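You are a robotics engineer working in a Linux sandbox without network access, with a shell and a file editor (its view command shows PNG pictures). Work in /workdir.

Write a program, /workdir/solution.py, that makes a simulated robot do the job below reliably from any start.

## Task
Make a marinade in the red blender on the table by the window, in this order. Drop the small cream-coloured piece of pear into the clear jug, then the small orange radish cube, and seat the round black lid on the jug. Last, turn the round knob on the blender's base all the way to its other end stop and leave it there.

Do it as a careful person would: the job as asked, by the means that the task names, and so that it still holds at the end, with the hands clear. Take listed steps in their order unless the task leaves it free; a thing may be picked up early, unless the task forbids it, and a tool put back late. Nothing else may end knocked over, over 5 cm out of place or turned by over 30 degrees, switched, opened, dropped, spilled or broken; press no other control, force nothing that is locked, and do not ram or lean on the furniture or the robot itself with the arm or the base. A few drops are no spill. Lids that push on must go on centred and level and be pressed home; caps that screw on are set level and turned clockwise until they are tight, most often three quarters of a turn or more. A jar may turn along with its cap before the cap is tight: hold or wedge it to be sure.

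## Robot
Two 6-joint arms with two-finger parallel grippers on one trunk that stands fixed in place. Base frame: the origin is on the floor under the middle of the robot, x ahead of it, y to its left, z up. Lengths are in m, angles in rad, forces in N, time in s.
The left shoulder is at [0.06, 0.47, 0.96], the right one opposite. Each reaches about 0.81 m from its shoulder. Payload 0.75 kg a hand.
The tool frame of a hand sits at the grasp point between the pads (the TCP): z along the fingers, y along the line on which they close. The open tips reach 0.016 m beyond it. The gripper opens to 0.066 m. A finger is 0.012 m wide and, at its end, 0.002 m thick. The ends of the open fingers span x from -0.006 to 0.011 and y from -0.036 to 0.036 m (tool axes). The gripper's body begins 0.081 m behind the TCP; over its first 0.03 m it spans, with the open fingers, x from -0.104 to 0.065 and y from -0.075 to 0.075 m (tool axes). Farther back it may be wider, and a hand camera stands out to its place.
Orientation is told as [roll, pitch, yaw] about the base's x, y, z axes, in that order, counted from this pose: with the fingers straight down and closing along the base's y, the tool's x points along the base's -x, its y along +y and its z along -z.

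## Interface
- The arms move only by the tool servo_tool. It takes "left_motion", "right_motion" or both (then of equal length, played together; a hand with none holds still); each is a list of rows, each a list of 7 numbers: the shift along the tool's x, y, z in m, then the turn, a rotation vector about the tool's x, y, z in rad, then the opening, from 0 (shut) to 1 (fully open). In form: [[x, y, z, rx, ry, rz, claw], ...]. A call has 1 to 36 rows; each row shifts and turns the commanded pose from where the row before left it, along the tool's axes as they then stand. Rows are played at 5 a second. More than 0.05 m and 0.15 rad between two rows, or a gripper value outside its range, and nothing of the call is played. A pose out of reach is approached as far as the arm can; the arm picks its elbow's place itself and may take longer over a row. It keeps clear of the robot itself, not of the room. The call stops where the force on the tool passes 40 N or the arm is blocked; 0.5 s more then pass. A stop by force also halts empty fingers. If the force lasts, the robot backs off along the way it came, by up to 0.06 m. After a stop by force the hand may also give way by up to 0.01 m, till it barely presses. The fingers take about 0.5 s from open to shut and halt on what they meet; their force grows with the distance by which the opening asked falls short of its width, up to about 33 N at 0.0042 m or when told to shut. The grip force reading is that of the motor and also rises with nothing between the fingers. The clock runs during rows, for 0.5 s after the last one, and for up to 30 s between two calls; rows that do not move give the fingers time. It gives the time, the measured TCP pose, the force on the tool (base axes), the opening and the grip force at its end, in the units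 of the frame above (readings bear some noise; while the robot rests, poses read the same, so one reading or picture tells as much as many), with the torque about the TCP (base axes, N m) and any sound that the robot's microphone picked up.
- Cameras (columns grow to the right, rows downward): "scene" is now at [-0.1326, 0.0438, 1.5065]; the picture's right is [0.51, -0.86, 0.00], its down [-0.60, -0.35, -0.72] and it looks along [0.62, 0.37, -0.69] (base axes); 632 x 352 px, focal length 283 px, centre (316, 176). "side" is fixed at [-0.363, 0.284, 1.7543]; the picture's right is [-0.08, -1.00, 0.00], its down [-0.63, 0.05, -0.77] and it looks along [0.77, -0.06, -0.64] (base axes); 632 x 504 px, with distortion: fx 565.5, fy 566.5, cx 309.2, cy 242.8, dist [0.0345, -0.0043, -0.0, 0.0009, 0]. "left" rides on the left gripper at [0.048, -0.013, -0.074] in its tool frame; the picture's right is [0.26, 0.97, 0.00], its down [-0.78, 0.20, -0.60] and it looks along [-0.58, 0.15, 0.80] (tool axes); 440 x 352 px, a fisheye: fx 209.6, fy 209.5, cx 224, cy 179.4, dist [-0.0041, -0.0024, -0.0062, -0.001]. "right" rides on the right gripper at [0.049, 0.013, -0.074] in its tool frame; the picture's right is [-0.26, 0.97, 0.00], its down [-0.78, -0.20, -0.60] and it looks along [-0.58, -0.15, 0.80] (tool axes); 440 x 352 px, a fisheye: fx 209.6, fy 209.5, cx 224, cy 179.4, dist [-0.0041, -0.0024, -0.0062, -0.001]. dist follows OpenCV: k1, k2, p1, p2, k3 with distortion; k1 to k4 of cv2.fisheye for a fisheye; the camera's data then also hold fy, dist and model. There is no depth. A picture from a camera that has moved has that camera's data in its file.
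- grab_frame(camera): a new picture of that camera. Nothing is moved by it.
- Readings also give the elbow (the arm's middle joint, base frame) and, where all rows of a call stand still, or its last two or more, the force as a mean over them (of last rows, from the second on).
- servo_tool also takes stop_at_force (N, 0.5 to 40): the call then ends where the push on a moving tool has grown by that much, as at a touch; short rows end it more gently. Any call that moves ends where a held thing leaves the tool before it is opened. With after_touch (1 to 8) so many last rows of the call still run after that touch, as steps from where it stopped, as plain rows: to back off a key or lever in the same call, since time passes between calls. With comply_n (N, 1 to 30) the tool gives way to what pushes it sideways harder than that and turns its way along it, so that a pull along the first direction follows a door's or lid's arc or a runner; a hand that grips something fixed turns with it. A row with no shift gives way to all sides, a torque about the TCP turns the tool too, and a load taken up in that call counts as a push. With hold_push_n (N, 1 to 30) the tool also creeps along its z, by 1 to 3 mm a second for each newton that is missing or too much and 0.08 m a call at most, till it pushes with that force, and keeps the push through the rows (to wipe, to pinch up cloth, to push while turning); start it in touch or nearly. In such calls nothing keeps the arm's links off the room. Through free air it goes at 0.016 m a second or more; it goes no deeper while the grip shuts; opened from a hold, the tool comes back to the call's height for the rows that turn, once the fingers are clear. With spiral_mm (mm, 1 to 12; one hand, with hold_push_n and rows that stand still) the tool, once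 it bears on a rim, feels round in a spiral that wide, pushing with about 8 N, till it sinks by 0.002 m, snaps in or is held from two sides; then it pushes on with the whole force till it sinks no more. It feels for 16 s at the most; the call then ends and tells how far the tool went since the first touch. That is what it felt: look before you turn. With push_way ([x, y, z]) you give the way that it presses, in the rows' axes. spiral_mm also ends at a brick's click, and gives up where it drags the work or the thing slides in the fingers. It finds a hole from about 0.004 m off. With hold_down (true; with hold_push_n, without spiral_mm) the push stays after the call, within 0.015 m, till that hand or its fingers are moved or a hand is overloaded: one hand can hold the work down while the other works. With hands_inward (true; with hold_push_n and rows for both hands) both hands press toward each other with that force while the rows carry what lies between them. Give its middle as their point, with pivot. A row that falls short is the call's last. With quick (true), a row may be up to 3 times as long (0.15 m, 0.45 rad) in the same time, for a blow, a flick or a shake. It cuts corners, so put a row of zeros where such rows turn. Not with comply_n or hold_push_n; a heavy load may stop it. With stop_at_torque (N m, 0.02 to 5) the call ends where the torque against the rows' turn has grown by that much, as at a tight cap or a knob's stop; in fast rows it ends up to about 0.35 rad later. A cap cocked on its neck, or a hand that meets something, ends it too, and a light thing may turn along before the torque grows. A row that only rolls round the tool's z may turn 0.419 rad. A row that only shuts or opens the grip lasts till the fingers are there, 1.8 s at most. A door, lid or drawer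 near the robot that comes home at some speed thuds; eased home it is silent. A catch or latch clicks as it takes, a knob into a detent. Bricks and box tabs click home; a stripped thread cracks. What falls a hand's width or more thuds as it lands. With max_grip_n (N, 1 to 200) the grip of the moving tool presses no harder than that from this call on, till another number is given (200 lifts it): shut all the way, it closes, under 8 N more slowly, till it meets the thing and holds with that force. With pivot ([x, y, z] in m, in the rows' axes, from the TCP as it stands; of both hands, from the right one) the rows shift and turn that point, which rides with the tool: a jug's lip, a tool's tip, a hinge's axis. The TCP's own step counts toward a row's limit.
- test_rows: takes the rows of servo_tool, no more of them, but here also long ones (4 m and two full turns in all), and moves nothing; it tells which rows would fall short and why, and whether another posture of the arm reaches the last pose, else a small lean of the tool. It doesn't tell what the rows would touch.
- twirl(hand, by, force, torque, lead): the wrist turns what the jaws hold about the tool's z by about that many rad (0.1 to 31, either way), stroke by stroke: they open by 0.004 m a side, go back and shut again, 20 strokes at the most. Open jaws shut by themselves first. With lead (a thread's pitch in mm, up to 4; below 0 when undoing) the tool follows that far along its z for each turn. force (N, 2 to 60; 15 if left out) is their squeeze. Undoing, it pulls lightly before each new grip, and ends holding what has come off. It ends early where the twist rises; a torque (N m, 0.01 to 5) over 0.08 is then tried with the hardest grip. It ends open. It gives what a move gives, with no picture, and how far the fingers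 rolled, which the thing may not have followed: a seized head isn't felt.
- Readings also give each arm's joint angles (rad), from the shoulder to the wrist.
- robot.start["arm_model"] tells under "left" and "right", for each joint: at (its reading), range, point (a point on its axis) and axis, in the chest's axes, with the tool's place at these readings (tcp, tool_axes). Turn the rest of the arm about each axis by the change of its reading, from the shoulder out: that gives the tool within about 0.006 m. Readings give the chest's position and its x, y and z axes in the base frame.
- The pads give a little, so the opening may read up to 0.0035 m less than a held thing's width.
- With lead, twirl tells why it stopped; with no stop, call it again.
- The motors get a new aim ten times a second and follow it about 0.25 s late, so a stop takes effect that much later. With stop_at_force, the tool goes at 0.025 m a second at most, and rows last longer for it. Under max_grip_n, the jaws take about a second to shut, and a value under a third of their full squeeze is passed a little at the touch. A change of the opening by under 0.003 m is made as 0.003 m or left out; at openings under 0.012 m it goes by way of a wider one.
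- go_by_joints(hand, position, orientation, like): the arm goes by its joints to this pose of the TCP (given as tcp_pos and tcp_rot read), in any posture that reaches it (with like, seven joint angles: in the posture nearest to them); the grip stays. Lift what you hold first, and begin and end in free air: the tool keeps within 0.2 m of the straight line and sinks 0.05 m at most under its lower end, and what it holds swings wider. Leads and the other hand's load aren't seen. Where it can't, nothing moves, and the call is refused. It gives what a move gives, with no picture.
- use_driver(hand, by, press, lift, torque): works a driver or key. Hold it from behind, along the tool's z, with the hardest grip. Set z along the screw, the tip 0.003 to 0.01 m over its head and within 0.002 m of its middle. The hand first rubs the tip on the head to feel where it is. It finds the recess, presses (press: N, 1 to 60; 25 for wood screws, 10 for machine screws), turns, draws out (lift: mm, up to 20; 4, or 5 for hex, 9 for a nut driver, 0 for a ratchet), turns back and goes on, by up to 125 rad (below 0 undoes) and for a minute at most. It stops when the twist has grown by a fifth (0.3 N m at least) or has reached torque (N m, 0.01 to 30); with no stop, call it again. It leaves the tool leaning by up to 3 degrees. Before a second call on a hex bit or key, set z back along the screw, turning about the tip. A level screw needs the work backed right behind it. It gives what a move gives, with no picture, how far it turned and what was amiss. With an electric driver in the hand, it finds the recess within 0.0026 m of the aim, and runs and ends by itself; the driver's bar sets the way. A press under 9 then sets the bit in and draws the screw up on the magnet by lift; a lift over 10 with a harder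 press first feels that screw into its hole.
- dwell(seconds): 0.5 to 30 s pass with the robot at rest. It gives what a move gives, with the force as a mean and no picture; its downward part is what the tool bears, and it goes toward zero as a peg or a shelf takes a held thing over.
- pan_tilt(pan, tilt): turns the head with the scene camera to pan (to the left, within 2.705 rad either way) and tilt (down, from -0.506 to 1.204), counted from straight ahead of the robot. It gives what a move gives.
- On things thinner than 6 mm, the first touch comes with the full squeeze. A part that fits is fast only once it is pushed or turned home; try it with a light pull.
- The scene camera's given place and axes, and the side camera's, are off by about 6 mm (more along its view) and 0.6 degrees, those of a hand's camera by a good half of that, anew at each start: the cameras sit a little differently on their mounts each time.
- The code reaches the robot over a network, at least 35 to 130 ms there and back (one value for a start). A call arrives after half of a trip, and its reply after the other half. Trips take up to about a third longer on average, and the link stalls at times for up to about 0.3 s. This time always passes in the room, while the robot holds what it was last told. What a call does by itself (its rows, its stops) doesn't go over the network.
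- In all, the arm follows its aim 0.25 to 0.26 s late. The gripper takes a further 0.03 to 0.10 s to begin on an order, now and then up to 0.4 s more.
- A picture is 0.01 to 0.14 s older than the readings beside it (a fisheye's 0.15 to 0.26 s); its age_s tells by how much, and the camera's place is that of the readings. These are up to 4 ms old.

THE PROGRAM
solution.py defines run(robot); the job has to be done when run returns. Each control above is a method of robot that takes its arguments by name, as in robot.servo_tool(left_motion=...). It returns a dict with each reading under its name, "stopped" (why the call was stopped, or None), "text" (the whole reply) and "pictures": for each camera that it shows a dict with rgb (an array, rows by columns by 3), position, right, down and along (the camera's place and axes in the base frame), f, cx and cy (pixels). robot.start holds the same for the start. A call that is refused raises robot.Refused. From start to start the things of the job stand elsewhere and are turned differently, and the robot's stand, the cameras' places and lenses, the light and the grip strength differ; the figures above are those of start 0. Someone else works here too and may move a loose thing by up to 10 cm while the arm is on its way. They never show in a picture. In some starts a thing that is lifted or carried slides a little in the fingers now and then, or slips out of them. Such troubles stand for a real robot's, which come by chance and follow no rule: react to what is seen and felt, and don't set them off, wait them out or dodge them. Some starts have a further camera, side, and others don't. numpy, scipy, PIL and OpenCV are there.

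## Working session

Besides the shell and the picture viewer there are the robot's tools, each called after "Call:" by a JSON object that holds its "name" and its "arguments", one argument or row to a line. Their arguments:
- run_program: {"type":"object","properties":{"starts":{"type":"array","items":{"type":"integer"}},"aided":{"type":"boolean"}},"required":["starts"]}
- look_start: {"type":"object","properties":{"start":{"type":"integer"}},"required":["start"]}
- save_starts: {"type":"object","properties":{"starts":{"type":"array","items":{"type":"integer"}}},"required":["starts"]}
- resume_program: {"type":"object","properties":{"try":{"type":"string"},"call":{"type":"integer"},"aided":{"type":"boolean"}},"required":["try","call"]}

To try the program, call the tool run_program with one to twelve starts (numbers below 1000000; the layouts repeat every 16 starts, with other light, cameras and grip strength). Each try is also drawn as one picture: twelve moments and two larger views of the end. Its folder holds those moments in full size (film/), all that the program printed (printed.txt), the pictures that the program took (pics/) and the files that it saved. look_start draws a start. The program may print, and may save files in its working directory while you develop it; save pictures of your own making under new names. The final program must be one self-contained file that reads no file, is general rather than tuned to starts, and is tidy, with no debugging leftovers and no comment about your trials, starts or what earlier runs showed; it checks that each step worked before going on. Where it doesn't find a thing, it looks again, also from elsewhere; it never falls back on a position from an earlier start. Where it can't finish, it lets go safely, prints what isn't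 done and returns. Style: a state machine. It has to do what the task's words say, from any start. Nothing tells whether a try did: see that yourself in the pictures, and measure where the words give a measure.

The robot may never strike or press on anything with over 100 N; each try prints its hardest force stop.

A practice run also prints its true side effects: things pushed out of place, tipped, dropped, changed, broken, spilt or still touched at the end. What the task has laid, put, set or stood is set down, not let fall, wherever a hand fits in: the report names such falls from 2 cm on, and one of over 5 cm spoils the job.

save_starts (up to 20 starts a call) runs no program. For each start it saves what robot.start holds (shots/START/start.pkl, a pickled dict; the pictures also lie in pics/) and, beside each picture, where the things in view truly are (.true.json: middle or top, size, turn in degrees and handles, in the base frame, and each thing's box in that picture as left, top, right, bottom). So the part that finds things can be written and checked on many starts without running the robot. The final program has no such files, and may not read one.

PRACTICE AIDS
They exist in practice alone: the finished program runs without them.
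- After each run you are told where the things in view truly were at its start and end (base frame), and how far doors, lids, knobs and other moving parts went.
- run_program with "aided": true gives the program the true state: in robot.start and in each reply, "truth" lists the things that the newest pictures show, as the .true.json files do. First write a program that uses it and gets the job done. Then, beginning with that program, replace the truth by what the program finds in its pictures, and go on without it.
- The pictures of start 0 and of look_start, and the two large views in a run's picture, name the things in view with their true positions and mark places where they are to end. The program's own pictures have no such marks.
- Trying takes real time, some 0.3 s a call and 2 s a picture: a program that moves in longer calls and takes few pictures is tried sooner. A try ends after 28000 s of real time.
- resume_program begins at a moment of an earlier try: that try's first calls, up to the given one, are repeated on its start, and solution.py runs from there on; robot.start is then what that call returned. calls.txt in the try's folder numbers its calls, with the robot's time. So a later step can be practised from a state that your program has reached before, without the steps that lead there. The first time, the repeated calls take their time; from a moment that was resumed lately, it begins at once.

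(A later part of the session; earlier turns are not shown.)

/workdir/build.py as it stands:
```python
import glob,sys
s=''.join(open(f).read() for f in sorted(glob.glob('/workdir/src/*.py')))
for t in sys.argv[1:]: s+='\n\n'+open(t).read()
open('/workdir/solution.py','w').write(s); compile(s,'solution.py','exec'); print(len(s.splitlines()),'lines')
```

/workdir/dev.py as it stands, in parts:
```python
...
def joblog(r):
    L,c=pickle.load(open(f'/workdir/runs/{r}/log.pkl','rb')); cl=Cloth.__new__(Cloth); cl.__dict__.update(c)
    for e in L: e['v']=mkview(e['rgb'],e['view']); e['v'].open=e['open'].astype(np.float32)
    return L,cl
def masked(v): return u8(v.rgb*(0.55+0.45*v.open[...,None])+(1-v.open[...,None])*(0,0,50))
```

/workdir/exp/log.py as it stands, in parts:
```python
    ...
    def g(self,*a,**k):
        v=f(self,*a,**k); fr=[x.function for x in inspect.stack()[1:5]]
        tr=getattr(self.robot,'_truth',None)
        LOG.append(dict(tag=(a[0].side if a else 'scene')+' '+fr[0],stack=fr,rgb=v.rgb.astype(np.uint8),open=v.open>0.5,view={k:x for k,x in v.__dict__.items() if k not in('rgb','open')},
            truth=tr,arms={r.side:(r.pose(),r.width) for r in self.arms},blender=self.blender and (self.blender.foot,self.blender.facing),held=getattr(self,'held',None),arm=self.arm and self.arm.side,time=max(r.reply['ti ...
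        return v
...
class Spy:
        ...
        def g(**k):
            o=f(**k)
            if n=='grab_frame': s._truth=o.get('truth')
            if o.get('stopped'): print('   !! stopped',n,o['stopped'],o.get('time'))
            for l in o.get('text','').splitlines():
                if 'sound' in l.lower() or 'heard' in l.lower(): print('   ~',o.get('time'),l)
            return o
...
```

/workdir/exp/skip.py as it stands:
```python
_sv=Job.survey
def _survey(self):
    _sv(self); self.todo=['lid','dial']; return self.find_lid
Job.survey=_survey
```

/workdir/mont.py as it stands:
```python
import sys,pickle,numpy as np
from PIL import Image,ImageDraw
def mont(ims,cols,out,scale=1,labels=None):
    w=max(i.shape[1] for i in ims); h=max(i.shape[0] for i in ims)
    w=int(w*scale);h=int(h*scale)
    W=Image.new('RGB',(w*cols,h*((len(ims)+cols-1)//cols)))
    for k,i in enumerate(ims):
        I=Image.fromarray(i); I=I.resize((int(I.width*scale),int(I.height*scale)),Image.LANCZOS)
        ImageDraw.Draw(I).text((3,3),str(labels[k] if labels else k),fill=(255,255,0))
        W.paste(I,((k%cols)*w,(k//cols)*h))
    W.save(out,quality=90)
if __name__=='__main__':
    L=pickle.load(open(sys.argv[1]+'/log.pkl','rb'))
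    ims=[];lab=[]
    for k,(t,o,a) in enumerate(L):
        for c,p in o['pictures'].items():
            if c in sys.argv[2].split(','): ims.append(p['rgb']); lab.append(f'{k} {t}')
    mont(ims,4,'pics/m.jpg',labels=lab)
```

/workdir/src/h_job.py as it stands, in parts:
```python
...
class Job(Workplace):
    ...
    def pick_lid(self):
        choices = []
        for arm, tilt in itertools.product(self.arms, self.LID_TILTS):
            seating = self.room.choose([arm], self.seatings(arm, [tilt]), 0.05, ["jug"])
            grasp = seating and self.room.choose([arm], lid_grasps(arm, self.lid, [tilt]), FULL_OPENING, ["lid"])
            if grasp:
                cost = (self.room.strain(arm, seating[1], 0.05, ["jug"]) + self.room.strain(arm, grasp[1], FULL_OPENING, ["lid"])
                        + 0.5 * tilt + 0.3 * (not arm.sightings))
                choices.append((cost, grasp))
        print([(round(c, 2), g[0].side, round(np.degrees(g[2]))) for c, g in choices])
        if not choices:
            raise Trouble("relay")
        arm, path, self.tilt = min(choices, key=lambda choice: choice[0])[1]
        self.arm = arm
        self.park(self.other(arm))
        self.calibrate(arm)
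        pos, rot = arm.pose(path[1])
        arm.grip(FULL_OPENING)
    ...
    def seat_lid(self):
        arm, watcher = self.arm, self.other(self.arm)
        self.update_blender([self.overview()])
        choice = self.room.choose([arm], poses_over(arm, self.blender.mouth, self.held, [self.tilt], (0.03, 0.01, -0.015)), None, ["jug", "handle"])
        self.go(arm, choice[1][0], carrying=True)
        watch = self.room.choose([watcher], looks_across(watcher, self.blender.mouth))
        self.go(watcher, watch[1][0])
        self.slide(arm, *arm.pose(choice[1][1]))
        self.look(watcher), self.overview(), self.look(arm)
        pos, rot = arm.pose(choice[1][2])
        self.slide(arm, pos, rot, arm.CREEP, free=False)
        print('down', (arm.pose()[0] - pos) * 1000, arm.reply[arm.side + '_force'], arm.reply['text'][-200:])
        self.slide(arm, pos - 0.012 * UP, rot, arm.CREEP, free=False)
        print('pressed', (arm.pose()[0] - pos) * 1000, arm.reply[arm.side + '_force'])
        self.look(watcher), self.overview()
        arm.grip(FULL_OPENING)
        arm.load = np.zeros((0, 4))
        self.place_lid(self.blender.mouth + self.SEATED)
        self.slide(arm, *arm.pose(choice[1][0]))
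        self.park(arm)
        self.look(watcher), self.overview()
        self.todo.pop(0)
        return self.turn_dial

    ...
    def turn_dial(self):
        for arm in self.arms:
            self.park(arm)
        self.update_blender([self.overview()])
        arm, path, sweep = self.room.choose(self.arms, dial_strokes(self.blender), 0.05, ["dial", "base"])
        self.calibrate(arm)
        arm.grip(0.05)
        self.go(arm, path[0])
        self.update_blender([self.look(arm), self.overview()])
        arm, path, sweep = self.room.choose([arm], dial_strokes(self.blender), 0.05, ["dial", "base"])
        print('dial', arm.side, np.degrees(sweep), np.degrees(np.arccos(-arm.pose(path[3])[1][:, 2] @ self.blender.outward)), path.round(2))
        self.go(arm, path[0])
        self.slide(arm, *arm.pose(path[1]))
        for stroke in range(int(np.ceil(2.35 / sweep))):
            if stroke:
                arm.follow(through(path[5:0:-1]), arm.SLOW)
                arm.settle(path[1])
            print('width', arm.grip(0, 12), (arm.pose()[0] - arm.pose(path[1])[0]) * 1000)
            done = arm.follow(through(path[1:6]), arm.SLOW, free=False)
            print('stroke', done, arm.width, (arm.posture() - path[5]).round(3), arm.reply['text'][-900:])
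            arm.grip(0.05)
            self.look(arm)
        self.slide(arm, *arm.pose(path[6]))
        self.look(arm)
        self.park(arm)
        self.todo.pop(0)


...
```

View /workdir/pics/m.jpg

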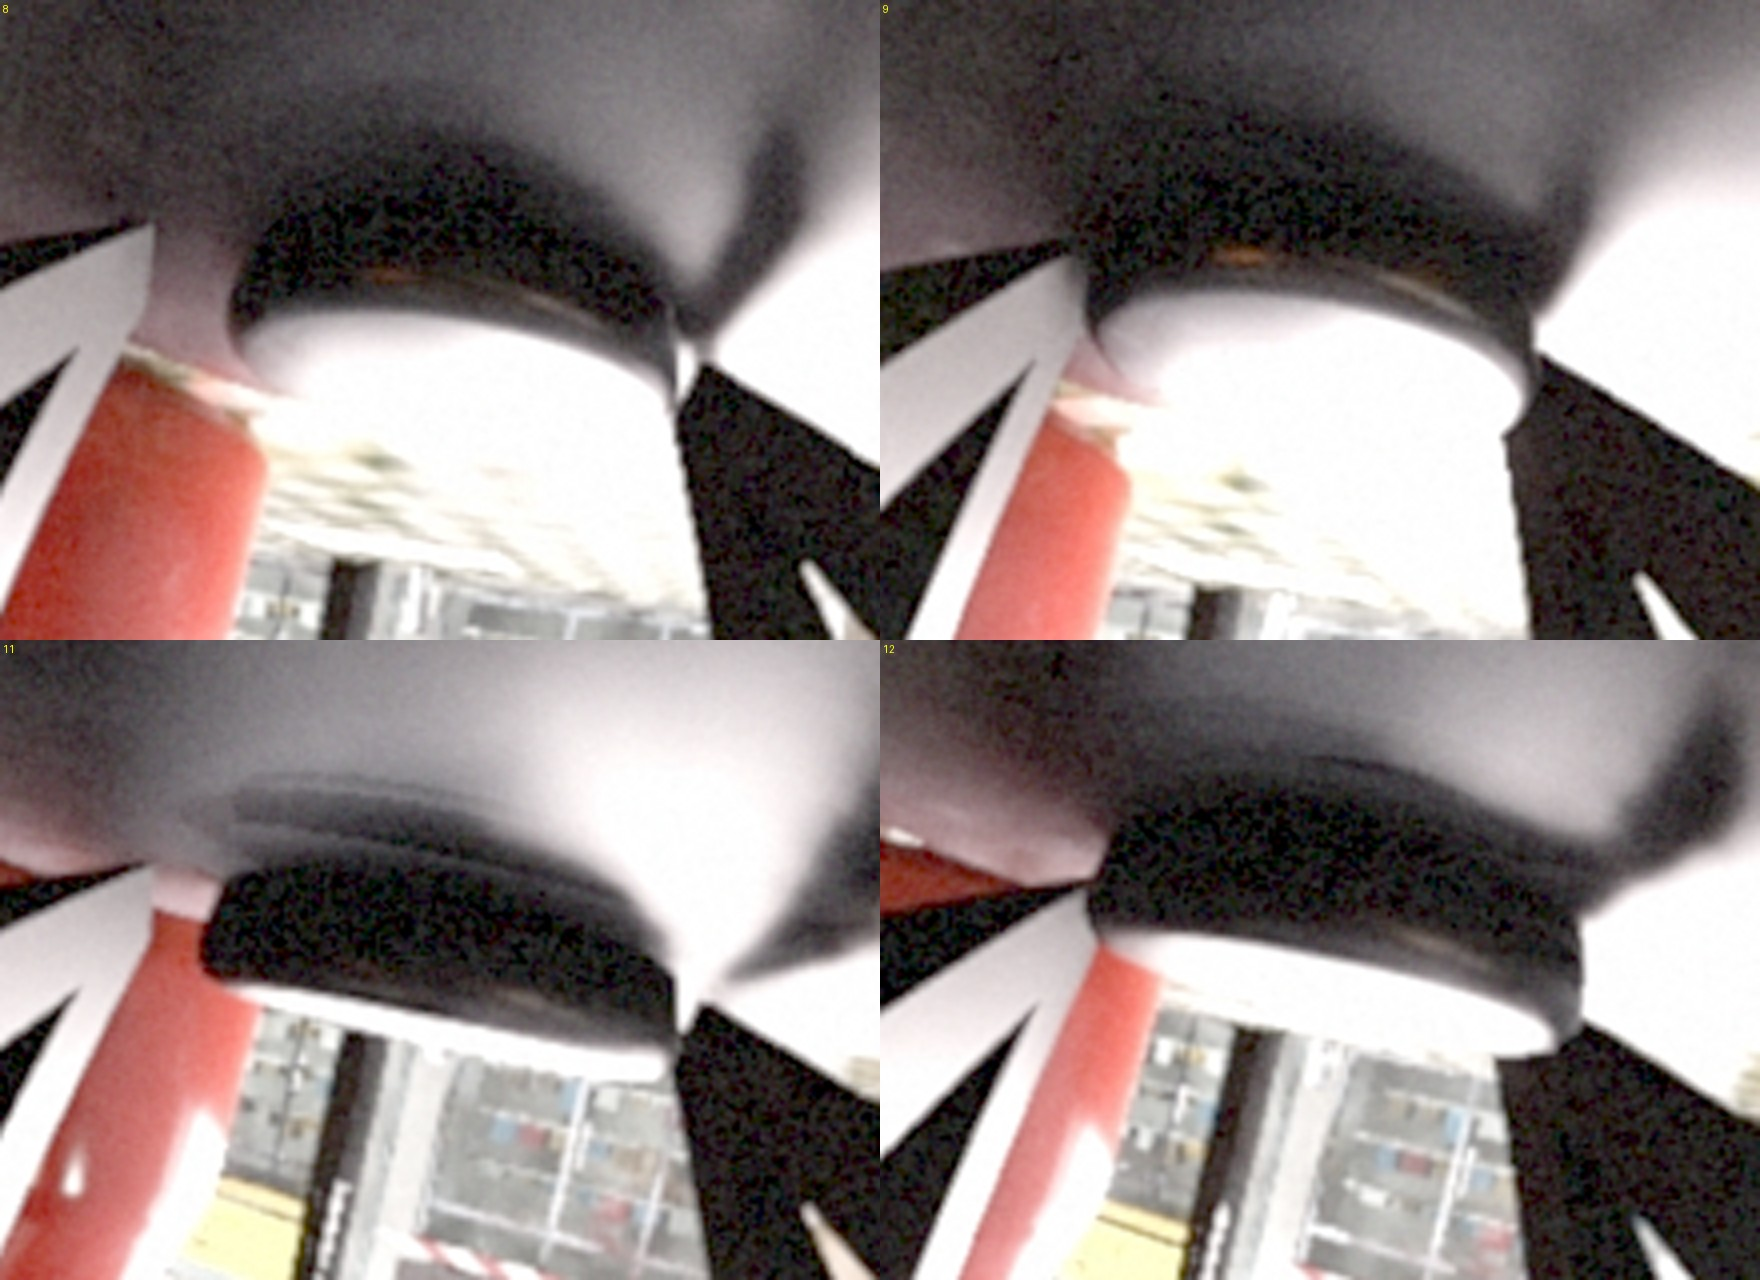

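```bash
cd /workdir && cat > show.py <<'E'
from dev import *
import os
if os.path.exists('pics/m.jpg'): os.remove('pics/m.jpg')
L,cl=joblog(sys.argv[1]); sel=[int(a) for a in sys.argv[2:] if int(a)<len(L)] or range(len(L))
mont([masked(L[k]['v'])[:,:440] if L[k]['v'].fisheye else masked(L[k]['v'])[:,110:550] for k in sel],4,'pics/m.jpg',labels=['%d %s %s t%.0f'%(k,L[k]['tag'],L[k]['v'].registered,L[k]['time']) for k in sel])
print(len(L),'views')
E
python3 show.py 014_start2 $(seq 6 30)
```

```text
22 views
```

View /workdir/pics/m.jpg

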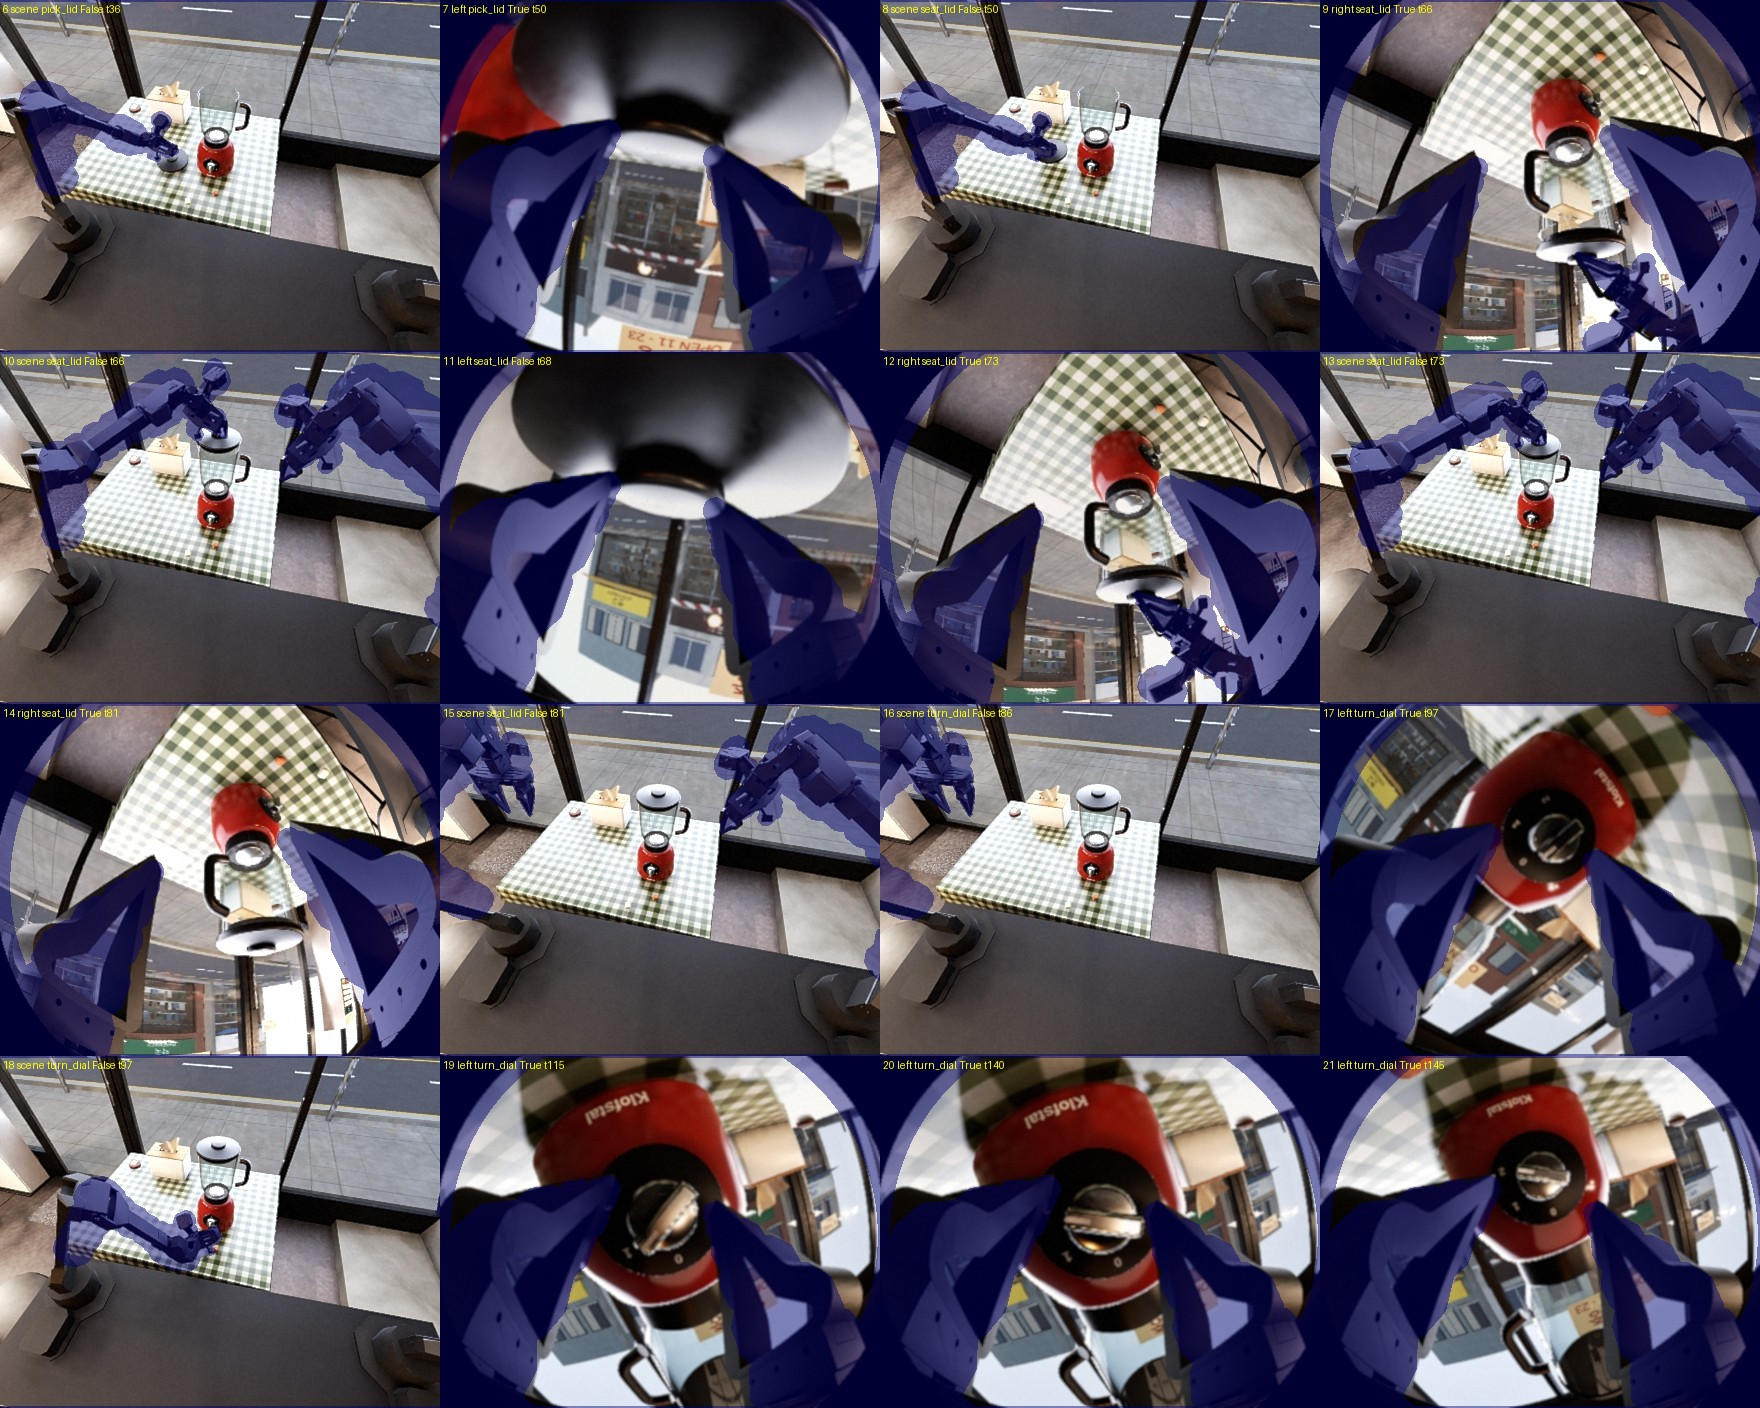

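```bash
cd /workdir
python3 - <<'E'
p='src/h_job.py'; s=open(p).read()
s=s.replace(", arm.reply['text'][-200:])",")").replace(", arm.reply['text'][-900:])",", arm.reply[arm.side + '_ft_torque'])").replace(", path.round(2))",")")
s=s.replace("[(round(c, 2), g[0].side,","[(round(float(c), 2), g[0].side,")
open(p,'w').write(s)
E
python3 build.py exp/log.py exp/skip.py
```

```text
1491 lines
```

Call:
{"name": "run_program", "arguments": {
  "starts": [0,1,3,4,5,7,8,12],
  "aided": true
}}

```text
start 0: the program ran to its end; ended at 149 s after 87 calls; force stops 0; side effects: none; picture: runs/015_start0/film.png
truly, at the start (base frame, m): pear piece middle [0.291, 0.122, 0.759], turned -16.0 degrees; blender jug middle [0.511, 0.121, 1.003], turned -85.0 degrees; radish cube middle [0.362, 0.113, 0.76], turned 23.0 degrees; blender lid middle [0.354, 0.336, 0.769], turned 72.0 degrees; blender speed dial middle [0.416, 0.137, 0.835], turned to 0.0 degrees (shut 0.0, open 120.0)
truly, at the end (base frame, m): pear piece middle [0.291, 0.122, 0.759], turned -16.0 degrees; blender jug middle [0.511, 0.122, 1.003], turned -85.0 degrees; radish cube middle [0.362, 0.113, 0.76], turned 23.0 degrees; blender lid middle [0.51, 0.145, 1.112], turned 61.0 degrees; blender speed dial middle [0.416, 0.138, 0.835], turned to 120.0 degrees (shut 0.0, open 120.0)
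truly, parts that move: blender speed dial turns from 0 (shut) to 120 (open) degrees: 0 at the start, 0 to 120 on the way, 120 at the end; blender drive turns from 0 (shut) to 180 (open) degrees: 0 at the start, 0 to 59727.4 on the way, 59727.4 at the end
_survey 0.0 0.0
find_lid 0.0 0.0
lid [0.3515 0.3381 0.75  ] 0.8231909676227183 True
pick_lid 27.6 0.0
[(1.02, 'left', 35), (0.38, 'left', 40), (0.41, 'left', 45), (0.56, 'left', 50), (0.74, 'left', 55), (1.26, 'left', 60), (1.67, 'left', 65)]
touch [0.417 0.108 0.152] [3.7, -0.5, 11.7]
width 0.0504 [0.5166 0.1073 0.1526] [-2.1, 2.4, 5.7]
seat_lid 43.4 0.0
down [-2.5184 -0.8371  2.6237] [16.5, -12.1, 10.3]
pressed [-2.7997 -0.3499  2.3191] [14.2, -12.1, 15.3]
turn_dial 77.0 77.7
dial left 70.0 25.00411640845704
width 0.0325 [ 0.9939 -0.7647 -1.069 ]
   ~ 108.8 heard: click
stroke True 0.0325 [-0.001 -0.002 -0.002 -0.006  0.005 -0.003] [-0.26, 0.07, -0.25]
width 0.0325 [-1.3455 -1.5457 -0.1333]
   ~ 131.9 heard: click
stroke True 0.0325 [-0.003 -0.001 -0.005 -0.01   0.007 -0.007] [-0.39, 0.28, -0.02]
cpu 12 [('left', [1, -9, 0, -3, -23, -69, -7, 0, -3, -3, 2, 2, 5, -2, -1]), ('right', [6, -3, -3, -7, -42, -19, -5, 2, 0, 0, 1, -1, 0, -1, 0])]

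start 1: the program ran to its end; ended at 120 s after 83 calls; force stops 1, the hardest at 40 N; side effects: none; picture: runs/015_start1/film.png
truly, at the start (base frame, m): pear piece middle [0.365, 0.144, 0.759], turned 101.0 degrees; blender jug middle [0.573, 0.006, 1.003], turned -95.0 degrees; radish cube middle [0.34, -0.041, 0.76], turned 114.0 degrees; blender lid middle [0.543, 0.317, 0.769], turned 179.0 degrees; blender speed dial middle [0.483, 0.038, 0.835], turned to 0.0 degrees (shut 0.0, open 120.0)
truly, at the end (base frame, m): pear piece middle [0.365, 0.144, 0.759], turned 101.0 degrees; blender jug middle [0.573, 0.006, 1.003], turned -95.0 degrees; radish cube middle [0.34, -0.041, 0.76], turned 114.0 degrees; blender lid middle [0.577, 0.029, 1.112], turned 147.0 degrees; blender speed dial middle [0.483, 0.038, 0.835], turned to 0.0 degrees (shut 0.0, open 120.0); blender middle [0.575, 0.03, 0.825], turned -95.0 degrees
truly, parts that move: blender speed dial turns from 0 (shut) to 120 (open) degrees: 0 at the start, 0 to 0 on the way, 0 at the end; blender drive turns from 0 (shut) to 180 (open) degrees: 0 at the start, 0 to 0 on the way, 0 at the end; window table call bell button slides from 0 (shut) to 2 (open) mm: -0 at the start, -0 to -0 on the way, -0 at the end
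_survey 0.0 0.0
find_lid 0.0 0.0
lid [0.5419 0.3281 0.75  ] 0.8248602774516144 True
pick_lid 27.4 0.0
[(0.61, 'left', 60), (1.3, 'left', 65)]
touch [ 0.8383 -1.2108 -0.2855] [-9.2, 4.0, 7.8]
width 0.0 [ 0.8699 -1.184  -0.7824] [-6.8, 3.1, 6.8]
find_lid 48.7 0.0
lid [0.5044 0.4114 0.75  ] 0.8358490623269619 True
lid [0.5047 0.4082 0.75  ] 0.7719937774108747 True
pick_lid 60.5 0.0
[(0.61, 'left', 60), (1.3, 'left', 65)]
touch [ 0.2396 -0.6007 -0.8397] [-7.4, 2.0, 10.3]
width 0.0504 [ 0.5266 -0.5287 -0.9352] [-7.7, 2.3, 11.0]
seat_lid 79.4 0.0
down [-1.3645 -0.3256  4.7826] [24.1, -19.6, 9.6]
pressed [-2.433   0.4378  3.0022] [22.5, -16.5, 11.8]
   !! stopped servo_tool stopped in row 1 (left hand): the force on the tool passed its limit at 40 N (the readings are from after the stop); the commanded pose is now the measured one 111.8
the left hand was stopped: stopped in row 1 (left hand): the force on the tool passed its limit at 40 N (the readings are from after the stop); the commanded pose is now the measured one
find_lid 111.8 104.6
Traceback (most recent call last):
  File "solution.py", line 1481, in run
    try: job.run()
         ~~~~~~~^^
  File "solution.py", line 1208, in run
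    state = state()
  File "solution.py", line 1346, in find_lid
    self.blender.hide(view)
    ~~~~~~~~~~~~~~~~~^^^^^^
  File "solution.py", line 527, in hide
    view.hide(self.foot + rings(profile, 24), 1)
    ^^^^^^^^^
AttributeError: 'NoneType' object has no attribute 'hide'
Traceback (most recent call last):
  File "solution.py", line 1481, in run
    try: job.run()
         ~~~~~~~^^
  File "solution.py", line 1208, in run
    state = state()
  File "solution.py", line 1346, in find_lid
    self.blender.hide(view)
    ~~~~~~~~~~~~~~~~~^^^^^^
  File "solution.py", line 527, in hide
    view.hide(self.foot + rings(profile, 24), 1)
    ^^^^^^^^^
AttributeError: 'NoneType' object has no attribute 'hide'

cpu 8 [('left', [2, 1, 0, 26, -11, 40, -4, 6, 0, -1, 3, 0, 0, 4, 0]), ('right', [14, 3, 0, -59, -61, -52, -3, 14, 0, -1, 3, 2, 1, 0, -1])]

start 3: the program ran to its end; ended at 153 s after 84 calls; force stops 0; side effects: none; picture: runs/015_start3/film.png
truly, at the start (base frame, m): pear piece middle [0.329, 0.139, 0.759], turned -96.0 degrees; blender jug middle [0.458, 0.071, 1.003], turned -91.0 degrees; radish cube middle [0.336, -0.052, 0.76], turned -120.0 degrees; blender lid middle [0.366, 0.342, 0.769], turned -28.0 degrees; blender speed dial middle [0.365, 0.097, 0.835], turned to 0.0 degrees (shut 0.0, open 120.0)
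truly, at the end (base frame, m): pear piece middle [0.329, 0.139, 0.759], turned -96.0 degrees; blender jug middle [0.458, 0.071, 1.003], turned -91.0 degrees; radish cube middle [0.336, -0.052, 0.76], turned -120.0 degrees; blender lid middle [0.46, 0.097, 1.112], turned -50.0 degrees; blender speed dial middle [0.365, 0.097, 0.835], turned to 119.8 degrees (shut 0.0, open 120.0)
truly, parts that move: blender speed dial turns from 0 (shut) to 120 (open) degrees: 0 at the start, 0 to 120 on the way, 119.8 at the end; blender drive turns from 0 (shut) to 180 (open) degrees: 0 at the start, 0 to 0 on the way, 0 at the end
_survey 0.0 0.0
find_lid 0.0 0.0
lid [0.3651 0.3487 0.75  ] 0.7782896421160246 True
pick_lid 31.4 0.0
[(0.57, 'left', 30), (0.99, 'left', 35), (0.4, 'left', 40), (0.42, 'left', 45), (0.51, 'left', 50), (0.69, 'left', 55), (0.98, 'left', 60), (1.65, 'left', 65)]
touch [ 1.1425  0.5637 -0.4844] [-7.0, 5.0, 11.4]
width 0.0504 [ 1.7535  0.2561 -0.4767] [-9.2, 2.3, 6.3]
seat_lid 48.3 0.0
down [-1.2338  0.3881  2.5542] [15.4, -15.4, 8.9]
pressed [-2.0735  0.8934  2.1718] [12.4, -10.7, 15.1]
turn_dial 82.5 83.2
dial left 70.0 25.004116408457055
width 0.0324 [ 0.8988 -0.3021 -1.0679]
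   ~ 112.6 heard: click
stroke True 0.032 [ 0.001  0.    -0.002 -0.     0.005 -0.008] [-0.28, 0.21, -0.31]
width 0.0328 [0.6776 0.5221 0.2327]
   ~ 134.9 heard: click
stroke True 0.0328 [ 0.     0.002 -0.005 -0.002  0.005 -0.007] [-0.41, 0.2, -0.26]
cpu 17 [('left', [9, -2, -1, -22, -5, 23, -3, 6, -1, 1, -1, -3, -2, -2, 0]), ('right', [-9, -1, 0, 75, 37, 61, 8, -4, 0, 0, -2, -2, -1, 1, 1])]

start 4: the program ran to its end; ended at 170 s after 96 calls; force stops 0; side effects: none; picture: runs/015_start4/film.png
truly, at the start (base frame, m): pear piece middle [0.31, 0.127, 0.759], turned -140.0 degrees; blender jug middle [0.453, 0.052, 1.003], turned -97.0 degrees; radish cube middle [0.327, 0.078, 0.76], turned -154.0 degrees; blender lid middle [0.403, 0.323, 0.769], turned -118.0 degrees; blender speed dial middle [0.364, 0.087, 0.835], turned to 0.0 degrees (shut 0.0, open 120.0)
truly, at the end (base frame, m): pear piece middle [0.31, 0.127, 0.759], turned -140.0 degrees; blender jug middle [0.453, 0.052, 1.003], turned -97.0 degrees; radish cube middle [0.327, 0.078, 0.76], turned -154.0 degrees; blender lid middle [0.455, 0.074, 1.112], turned -146.0 degrees; blender speed dial middle [0.364, 0.088, 0.835], turned to 120.0 degrees (shut 0.0, open 120.0)
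truly, parts that move: blender speed dial turns from 0 (shut) to 120 (open) degrees: 0 at the start, 0 to 120 on the way, 120 at the end; blender drive turns from 0 (shut) to 180 (open) degrees: 0 at the start, 0 to 0 on the way, 0 at the end
_survey 0.0 0.0
find_lid 0.0 0.0
lid [0.3932 0.324  0.75  ] 0.8596560744795089 True
pick_lid 36.5 0.0
[(1.15, 'left', 30), (0.61, 'left', 35), (0.5, 'left', 40), (0.48, 'left', 45), (0.5, 'left', 50), (0.55, 'left', 55), (0.67, 'left', 60), (1.6, 'left', 65)]
touch [ 0.5679  0.4064 -0.7879] [-6.3, 2.0, 10.8]
width 0.0506 [ 1.7031  0.09   -0.6825] [-6.1, 3.0, 12.2]
seat_lid 56.8 0.0
down [-0.4351  0.4027  4.4142] [16.0, -13.8, 8.5]
pressed [-1.21    0.9023  3.7813] [14.2, -12.3, 12.7]
turn_dial 91.6 92.5
dial left 70.0 25.004116408457026
width 0.0328 [ 0.3267 -1.0453 -0.4366]
   ~ 122.8 heard: click
stroke True 0.0328 [-0.    -0.001 -0.006 -0.008  0.002  0.005] [-0.29, 0.29, -0.49]
   ~ 134.1 heard: click
width 0.0321 [-1.4979 -1.716  -0.2307]
   ~ 149.3 heard: click
stroke True 0.0315 [-0.001 -0.001  0.004 -0.004  0.01  -0.011] [-0.19, -0.06, -0.15]
cpu 18 [('left', [-17, 5, -3, 103, -19, 0, -17, -9, 0, 4, 1, -2, 1, -5, 0]), ('right', [3, -2, 0, 35, -14, -39, -5, -6, 0, 2, 0, 0, 0, -1, 0])]

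start 5: the program ran to its end; ended at 146 s after 78 calls; force stops 0; side effects: none; picture: runs/015_start5/film.png
truly, at the start (base frame, m): pear piece middle [0.302, 0.121, 0.759], turned 3.0 degrees; blender jug middle [0.467, 0.098, 1.003], turned -83.0 degrees; radish cube middle [0.295, -0.03, 0.76], turned 129.0 degrees; blender lid middle [0.317, 0.335, 0.769], turned 89.0 degrees; blender speed dial middle [0.372, 0.113, 0.835], turned to 0.0 degrees (shut 0.0, open 120.0)
truly, at the end (base frame, m): pear piece middle [0.302, 0.121, 0.759], turned 3.0 degrees; blender jug middle [0.466, 0.099, 1.003], turned -84.0 degrees; radish cube middle [0.295, -0.03, 0.76], turned 129.0 degrees; blender lid middle [0.463, 0.127, 1.112], turned 66.0 degrees; blender speed dial middle [0.371, 0.115, 0.835], turned to 119.8 degrees (shut 0.0, open 120.0)
truly, parts that move: blender speed dial turns from 0 (shut) to 120 (open) degrees: 0 at the start, 0 to 120 on the way, 119.8 at the end; blender drive turns from 0 (shut) to 180 (open) degrees: 0 at the start, 0 to 0 on the way, 0 at the end
_survey 0.0 0.0
find_lid 0.0 0.0
lid [0.3177 0.3273 0.75  ] 0.8078291221694103 True
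pick_lid 33.9 0.0
[(0.64, 'left', 25), (0.28, 'left', 30), (0.66, 'left', 35), (0.67, 'left', 40), (0.93, 'left', 45), (1.75, 'left', 50), (1.06, 'left', 55), (1.16, 'left', 60), (1.83, 'left', 65)]
touch [ 1.1371 -0.5729  0.1371] [0.1, -4.2, 13.8]
width 0.0508 [ 1.5064 -0.126   0.2116] [-3.4, -0.8, 8.7]
seat_lid 48.0 0.0
down [-1.3888  0.6787  5.2209] [16.1, -14.2, 12.2]
pressed [-2.3608  1.4361  3.1575] [13.2, -11.2, 11.7]
turn_dial 80.7 81.5
dial left 70.0 25.00411640845704
width 0.0328 [-0.03   -0.4992 -0.1536]
   ~ 109.5 heard: click
stroke True 0.0328 [-0.001 -0.001  0.     0.004  0.006 -0.013] [-0.3, 0.12, -0.21]
   ~ 121.6 heard: click
width 0.0328 [-0.4665 -0.7583  0.043 ]
   ~ 129.4 heard: click
stroke True 0.0321 [-0.002  0.004 -0.003 -0.004  0.001 -0.012] [-0.39, 0.14, -0.33]
cpu 17 [('left', [-16, 4, -8, 33, 45, 73, 9, -8, -1, 2, 1, 0, 4, 5, 0]), ('right', [-5, -3, -1, 6, -21, 28, -2, -7, 0, 2, -1, 0, 0, -1, 0])]

start 7: the program ran to its end; ended at 174 s after 107 calls; force stops 0; side effects: none; picture: runs/015_start7/film.png
truly, at the start (base frame, m): pear piece middle [0.297, 0.079, 0.759], turned 81.0 degrees; blender jug middle [0.584, 0.075, 1.003], turned -90.0 degrees; radish cube middle [0.357, -0.035, 0.76], turned 63.0 degrees; blender lid middle [0.336, 0.303, 0.769], turned -7.0 degrees; blender speed dial middle [0.491, 0.1, 0.835], turned to 0.0 degrees (shut 0.0, open 120.0)
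truly, at the end (base frame, m): pear piece middle [0.297, 0.079, 0.759], turned 81.0 degrees; blender jug middle [0.584, 0.075, 1.003], turned -91.0 degrees; radish cube middle [0.357, -0.035, 0.76], turned 63.0 degrees; blender lid middle [0.586, 0.101, 1.112], turned 19.0 degrees; blender speed dial middle [0.491, 0.1, 0.835], turned to 120.0 degrees (shut 0.0, open 120.0)
truly, parts that move: blender speed dial turns from 0 (shut) to 120 (open) degrees: 0 at the start, 0 to 120 on the way, 120 at the end; blender drive turns from 0 (shut) to 180 (open) degrees: 0 at the start, 0 to 72496.6 on the way, 72496.6 at the end
_survey 0.0 0.0
find_lid 0.0 0.0
lid [0.3309 0.3085 0.75  ] 0.8147157213136808 True
pick_lid 31.4 0.0
[(1.08, 'left', 50), (1.17, 'left', 55), (0.98, 'left', 60), (1.65, 'left', 65)]
touch [ 1.0342 -0.6065  0.2394] [-4.3, 0.5, 10.9]
width 0.0506 [ 1.5958 -1.2201 -0.0395] [-6.4, -1.6, 7.9]
seat_lid 52.4 0.0
down [-0.8424  1.089   4.686 ] [19.4, -16.0, 6.8]
pressed [-0.1776  0.7307  1.4877] [10.9, -7.9, 16.1]
turn_dial 91.8 92.5
dial left 70.0 25.004116408457055
width 0.0325 [ 1.2455  1.034  -1.1496]
   ~ 129.4 heard: click
stroke True 0.0325 [ 0.002  0.     0.002 -0.002  0.004 -0.008] [-0.24, 0.16, -0.3]
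width 0.0325 [0.7038 1.9494 0.2613]
   ~ 152.2 heard: click
stroke True 0.0317 [ 0.001  0.002  0.    -0.007  0.001 -0.007] [-0.35, 0.35, -0.43]
cpu 9 [('left', [11, -10, 11, -44, -42, 50, -10, 7, 0, 5, 5, -1, 5, 3, 0]), ('right', [10, 1, 1, -41, -6, 6, -9, 6, 0, 0, 2, 1, 1, 0, 0])]

start 8: the program ran to its end; ended at 157 s after 94 calls; force stops 0; side effects: none; picture: runs/015_start8/film.png
truly, at the start (base frame, m): pear piece middle [0.256, 0.281, 0.759], turned -82.0 degrees; blender jug middle [0.52, 0.206, 1.003], turned -83.0 degrees; radish cube middle [0.351, 0.026, 0.76], turned -39.0 degrees; blender lid middle [0.413, 0.534, 0.769], turned -54.0 degrees; blender speed dial middle [0.425, 0.219, 0.835], turned to 0.0 degrees (shut 0.0, open 120.0)
truly, at the end (base frame, m): pear piece middle [0.256, 0.281, 0.759], turned -82.0 degrees; blender jug middle [0.52, 0.206, 1.003], turned -83.0 degrees; radish cube middle [0.351, 0.026, 0.76], turned -39.0 degrees; blender lid middle [0.519, 0.23, 1.112], turned -92.0 degrees; blender speed dial middle [0.425, 0.219, 0.835], turned to 120.0 degrees (shut 0.0, open 120.0)
truly, parts that move: blender speed dial turns from 0 (shut) to 120 (open) degrees: 0 at the start, 0 to 120 on the way, 120 at the end; blender drive turns from 0 (shut) to 180 (open) degrees: 0 at the start, 0 to 0 on the way, 0 at the end; window table call bell button slides from 0 (shut) to 2 (open) mm: -0 at the start, -0 to -0 on the way, -0 at the end
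_survey 0.0 0.0
find_lid 0.0 0.0
lid [0.4036 0.5321 0.75  ] 0.8381580761249495 True
pick_lid 29.7 0.0
[(0.22, 'left', 25), (0.27, 'left', 30), (0.32, 'left', 35), (0.36, 'left', 40), (0.4, 'left', 45), (0.44, 'left', 50), (0.49, 'left', 55), (0.67, 'left', 60), (1.49, 'left', 65)]
touch [-0.2652  0.3247 -1.3082] [1.9, -1.3, 9.3]
width 0.0507 [-0.0733  0.8587 -1.2139] [-0.4, -1.2, 7.9]
seat_lid 46.8 0.0
down [-0.298  -0.7799  2.7929] [21.9, -12.3, 14.1]
pressed [-1.4834 -0.4528  2.7197] [19.0, -9.7, 16.8]
turn_dial 79.9 80.7
dial left 70.0 25.004116408457055
width 0.0326 [-0.6239  0.9305 -1.521 ]
   ~ 114.9 heard: click
stroke True 0.0326 [-0.001  0.003 -0.005 -0.012 -0.     0.004] [-0.27, 0.24, -0.35]
   ~ 128.1 heard: click
width 0.033 [-0.0639  0.8757 -0.8244]
   ~ 138.2 heard: click
stroke True 0.0323 [ 0.001  0.005 -0.003 -0.012  0.003 -0.01 ] [-0.53, 0.47, -0.29]
cpu 11 [('left', [2, -3, 2, -13, 9, 16, -8, -1, -1, -4, 1, 7, 7, 3, 0]), ('right', [1, -5, -2, 74, -36, 33, -10, -10, 0, 3, 0, -1, -1, -1, 0])]

start 12: the program ran to its end; ended at 13 s after 9 calls; force stops 0; side effects: none; picture: runs/015_start12/film.png
truly, at the start (base frame, m): pear piece middle [0.265, 0.507, 0.759], turned 8.0 degrees; blender jug middle [0.434, 0.48, 1.003], turned -84.0 degrees; radish cube middle [0.292, 0.398, 0.76], turned -161.0 degrees; blender lid middle [0.28, 0.807, 0.769], turned 28.0 degrees; blender speed dial middle [0.339, 0.495, 0.835], turned to 0.0 degrees (shut 0.0, open 120.0); blender middle [0.431, 0.505, 0.825], turned -84.0 degrees
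truly, at the end (base frame, m): pear piece middle [0.265, 0.507, 0.759], turned 8.0 degrees; blender jug middle [0.434, 0.48, 1.003], turned -84.0 degrees; radish cube middle [0.292, 0.398, 0.76], turned -161.0 degrees; blender lid middle [0.28, 0.807, 0.769], turned 28.0 degrees; blender speed dial middle [0.339, 0.495, 0.835], turned to 0.0 degrees (shut 0.0, open 120.0); blender drive middle [0.431, 0.505, 0.896], turned to 0.0 degrees (shut 0.0, open 180.0); blender middle [0.431, 0.505, 0.825], turned -84.0 degrees
truly, parts that move: blender speed dial turns from 0 (shut) to 120 (open) degrees: 0 at the start, 0 to 0 on the way, 0 at the end; blender drive turns from 0 (shut) to 180 (open) degrees: 0 at the start, 0 to 0 on the way, 0 at the end
_survey 0.0 0.0
find_lid 0.0 0.0
the left arm finds no free way
Traceback (most recent call last):
  File "solution.py", line 1208, in run
    state = state()
  File "solution.py", line 1342, in find_lid
    self.calibrate(arm)
    ~~~~~~~~~~~~~~^^^^^
  File "solution.py", line 1131, in calibrate
    self.go(arm, choice[1][0])
    ~~~~~~~^^^^^^^^^^^^^^^^^^^
  File "solution.py", line 1164, in go
    raise Trouble(f"the {arm.side} arm finds no free way")
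<run_path>.Trouble: the left arm finds no free way

During handling of the above exception, another exception occurred:

Traceback (most recent call last):
  File "solution.py", line 1481, in run
    try: job.run()
         ~~~~~~~^^
  File "solution.py", line 1214, in run
    self.arm.load = np.zeros((0, 4))
    ^^^^^^^^^^^^^
AttributeError: 'NoneType' object has no attribute 'load' and no __dict__ for setting new attributes
Traceback (most recent call last):
  File "solution.py", line 1208, in run
    state = state()
  File "solution.py", line 1342, in find_lid
    self.calibrate(arm)
    ~~~~~~~~~~~~~~^^^^^
  File "solution.py", line 1131, in calibrate
    self.go(arm, choice[1][0])
    ~~~~~~~^^^^^^^^^^^^^^^^^^^
  File "solution.py", line 1164, in go
    raise Trouble(f"the {arm.side} arm finds no free way")
<run_path>.Trouble: the left arm finds no free way

During handling of the above exception, another exception occurred:

Traceback (most recent call last):
  File "solution.py", line 1481, in run
    try: job.run()
         ~~~~~~~^^
  File "solution.py", line 1214, in run
    self.arm.load = np.zeros((0, 4))
    ^^^^^^^^^^^^^
AttributeError: 'NoneType' object has no attribute 'load' and no __dict__ for setting new attributes

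cpu 10 [('left', [-5, 2, 1, -17, 25, 25, 13, -7, -1, -1, -1, 2, 3, -3, 0]), ('right', [0, 0, 0, 0, 0, 0, 0, 0, 0, 0, 0, 0, 0, 0, 0])]
```

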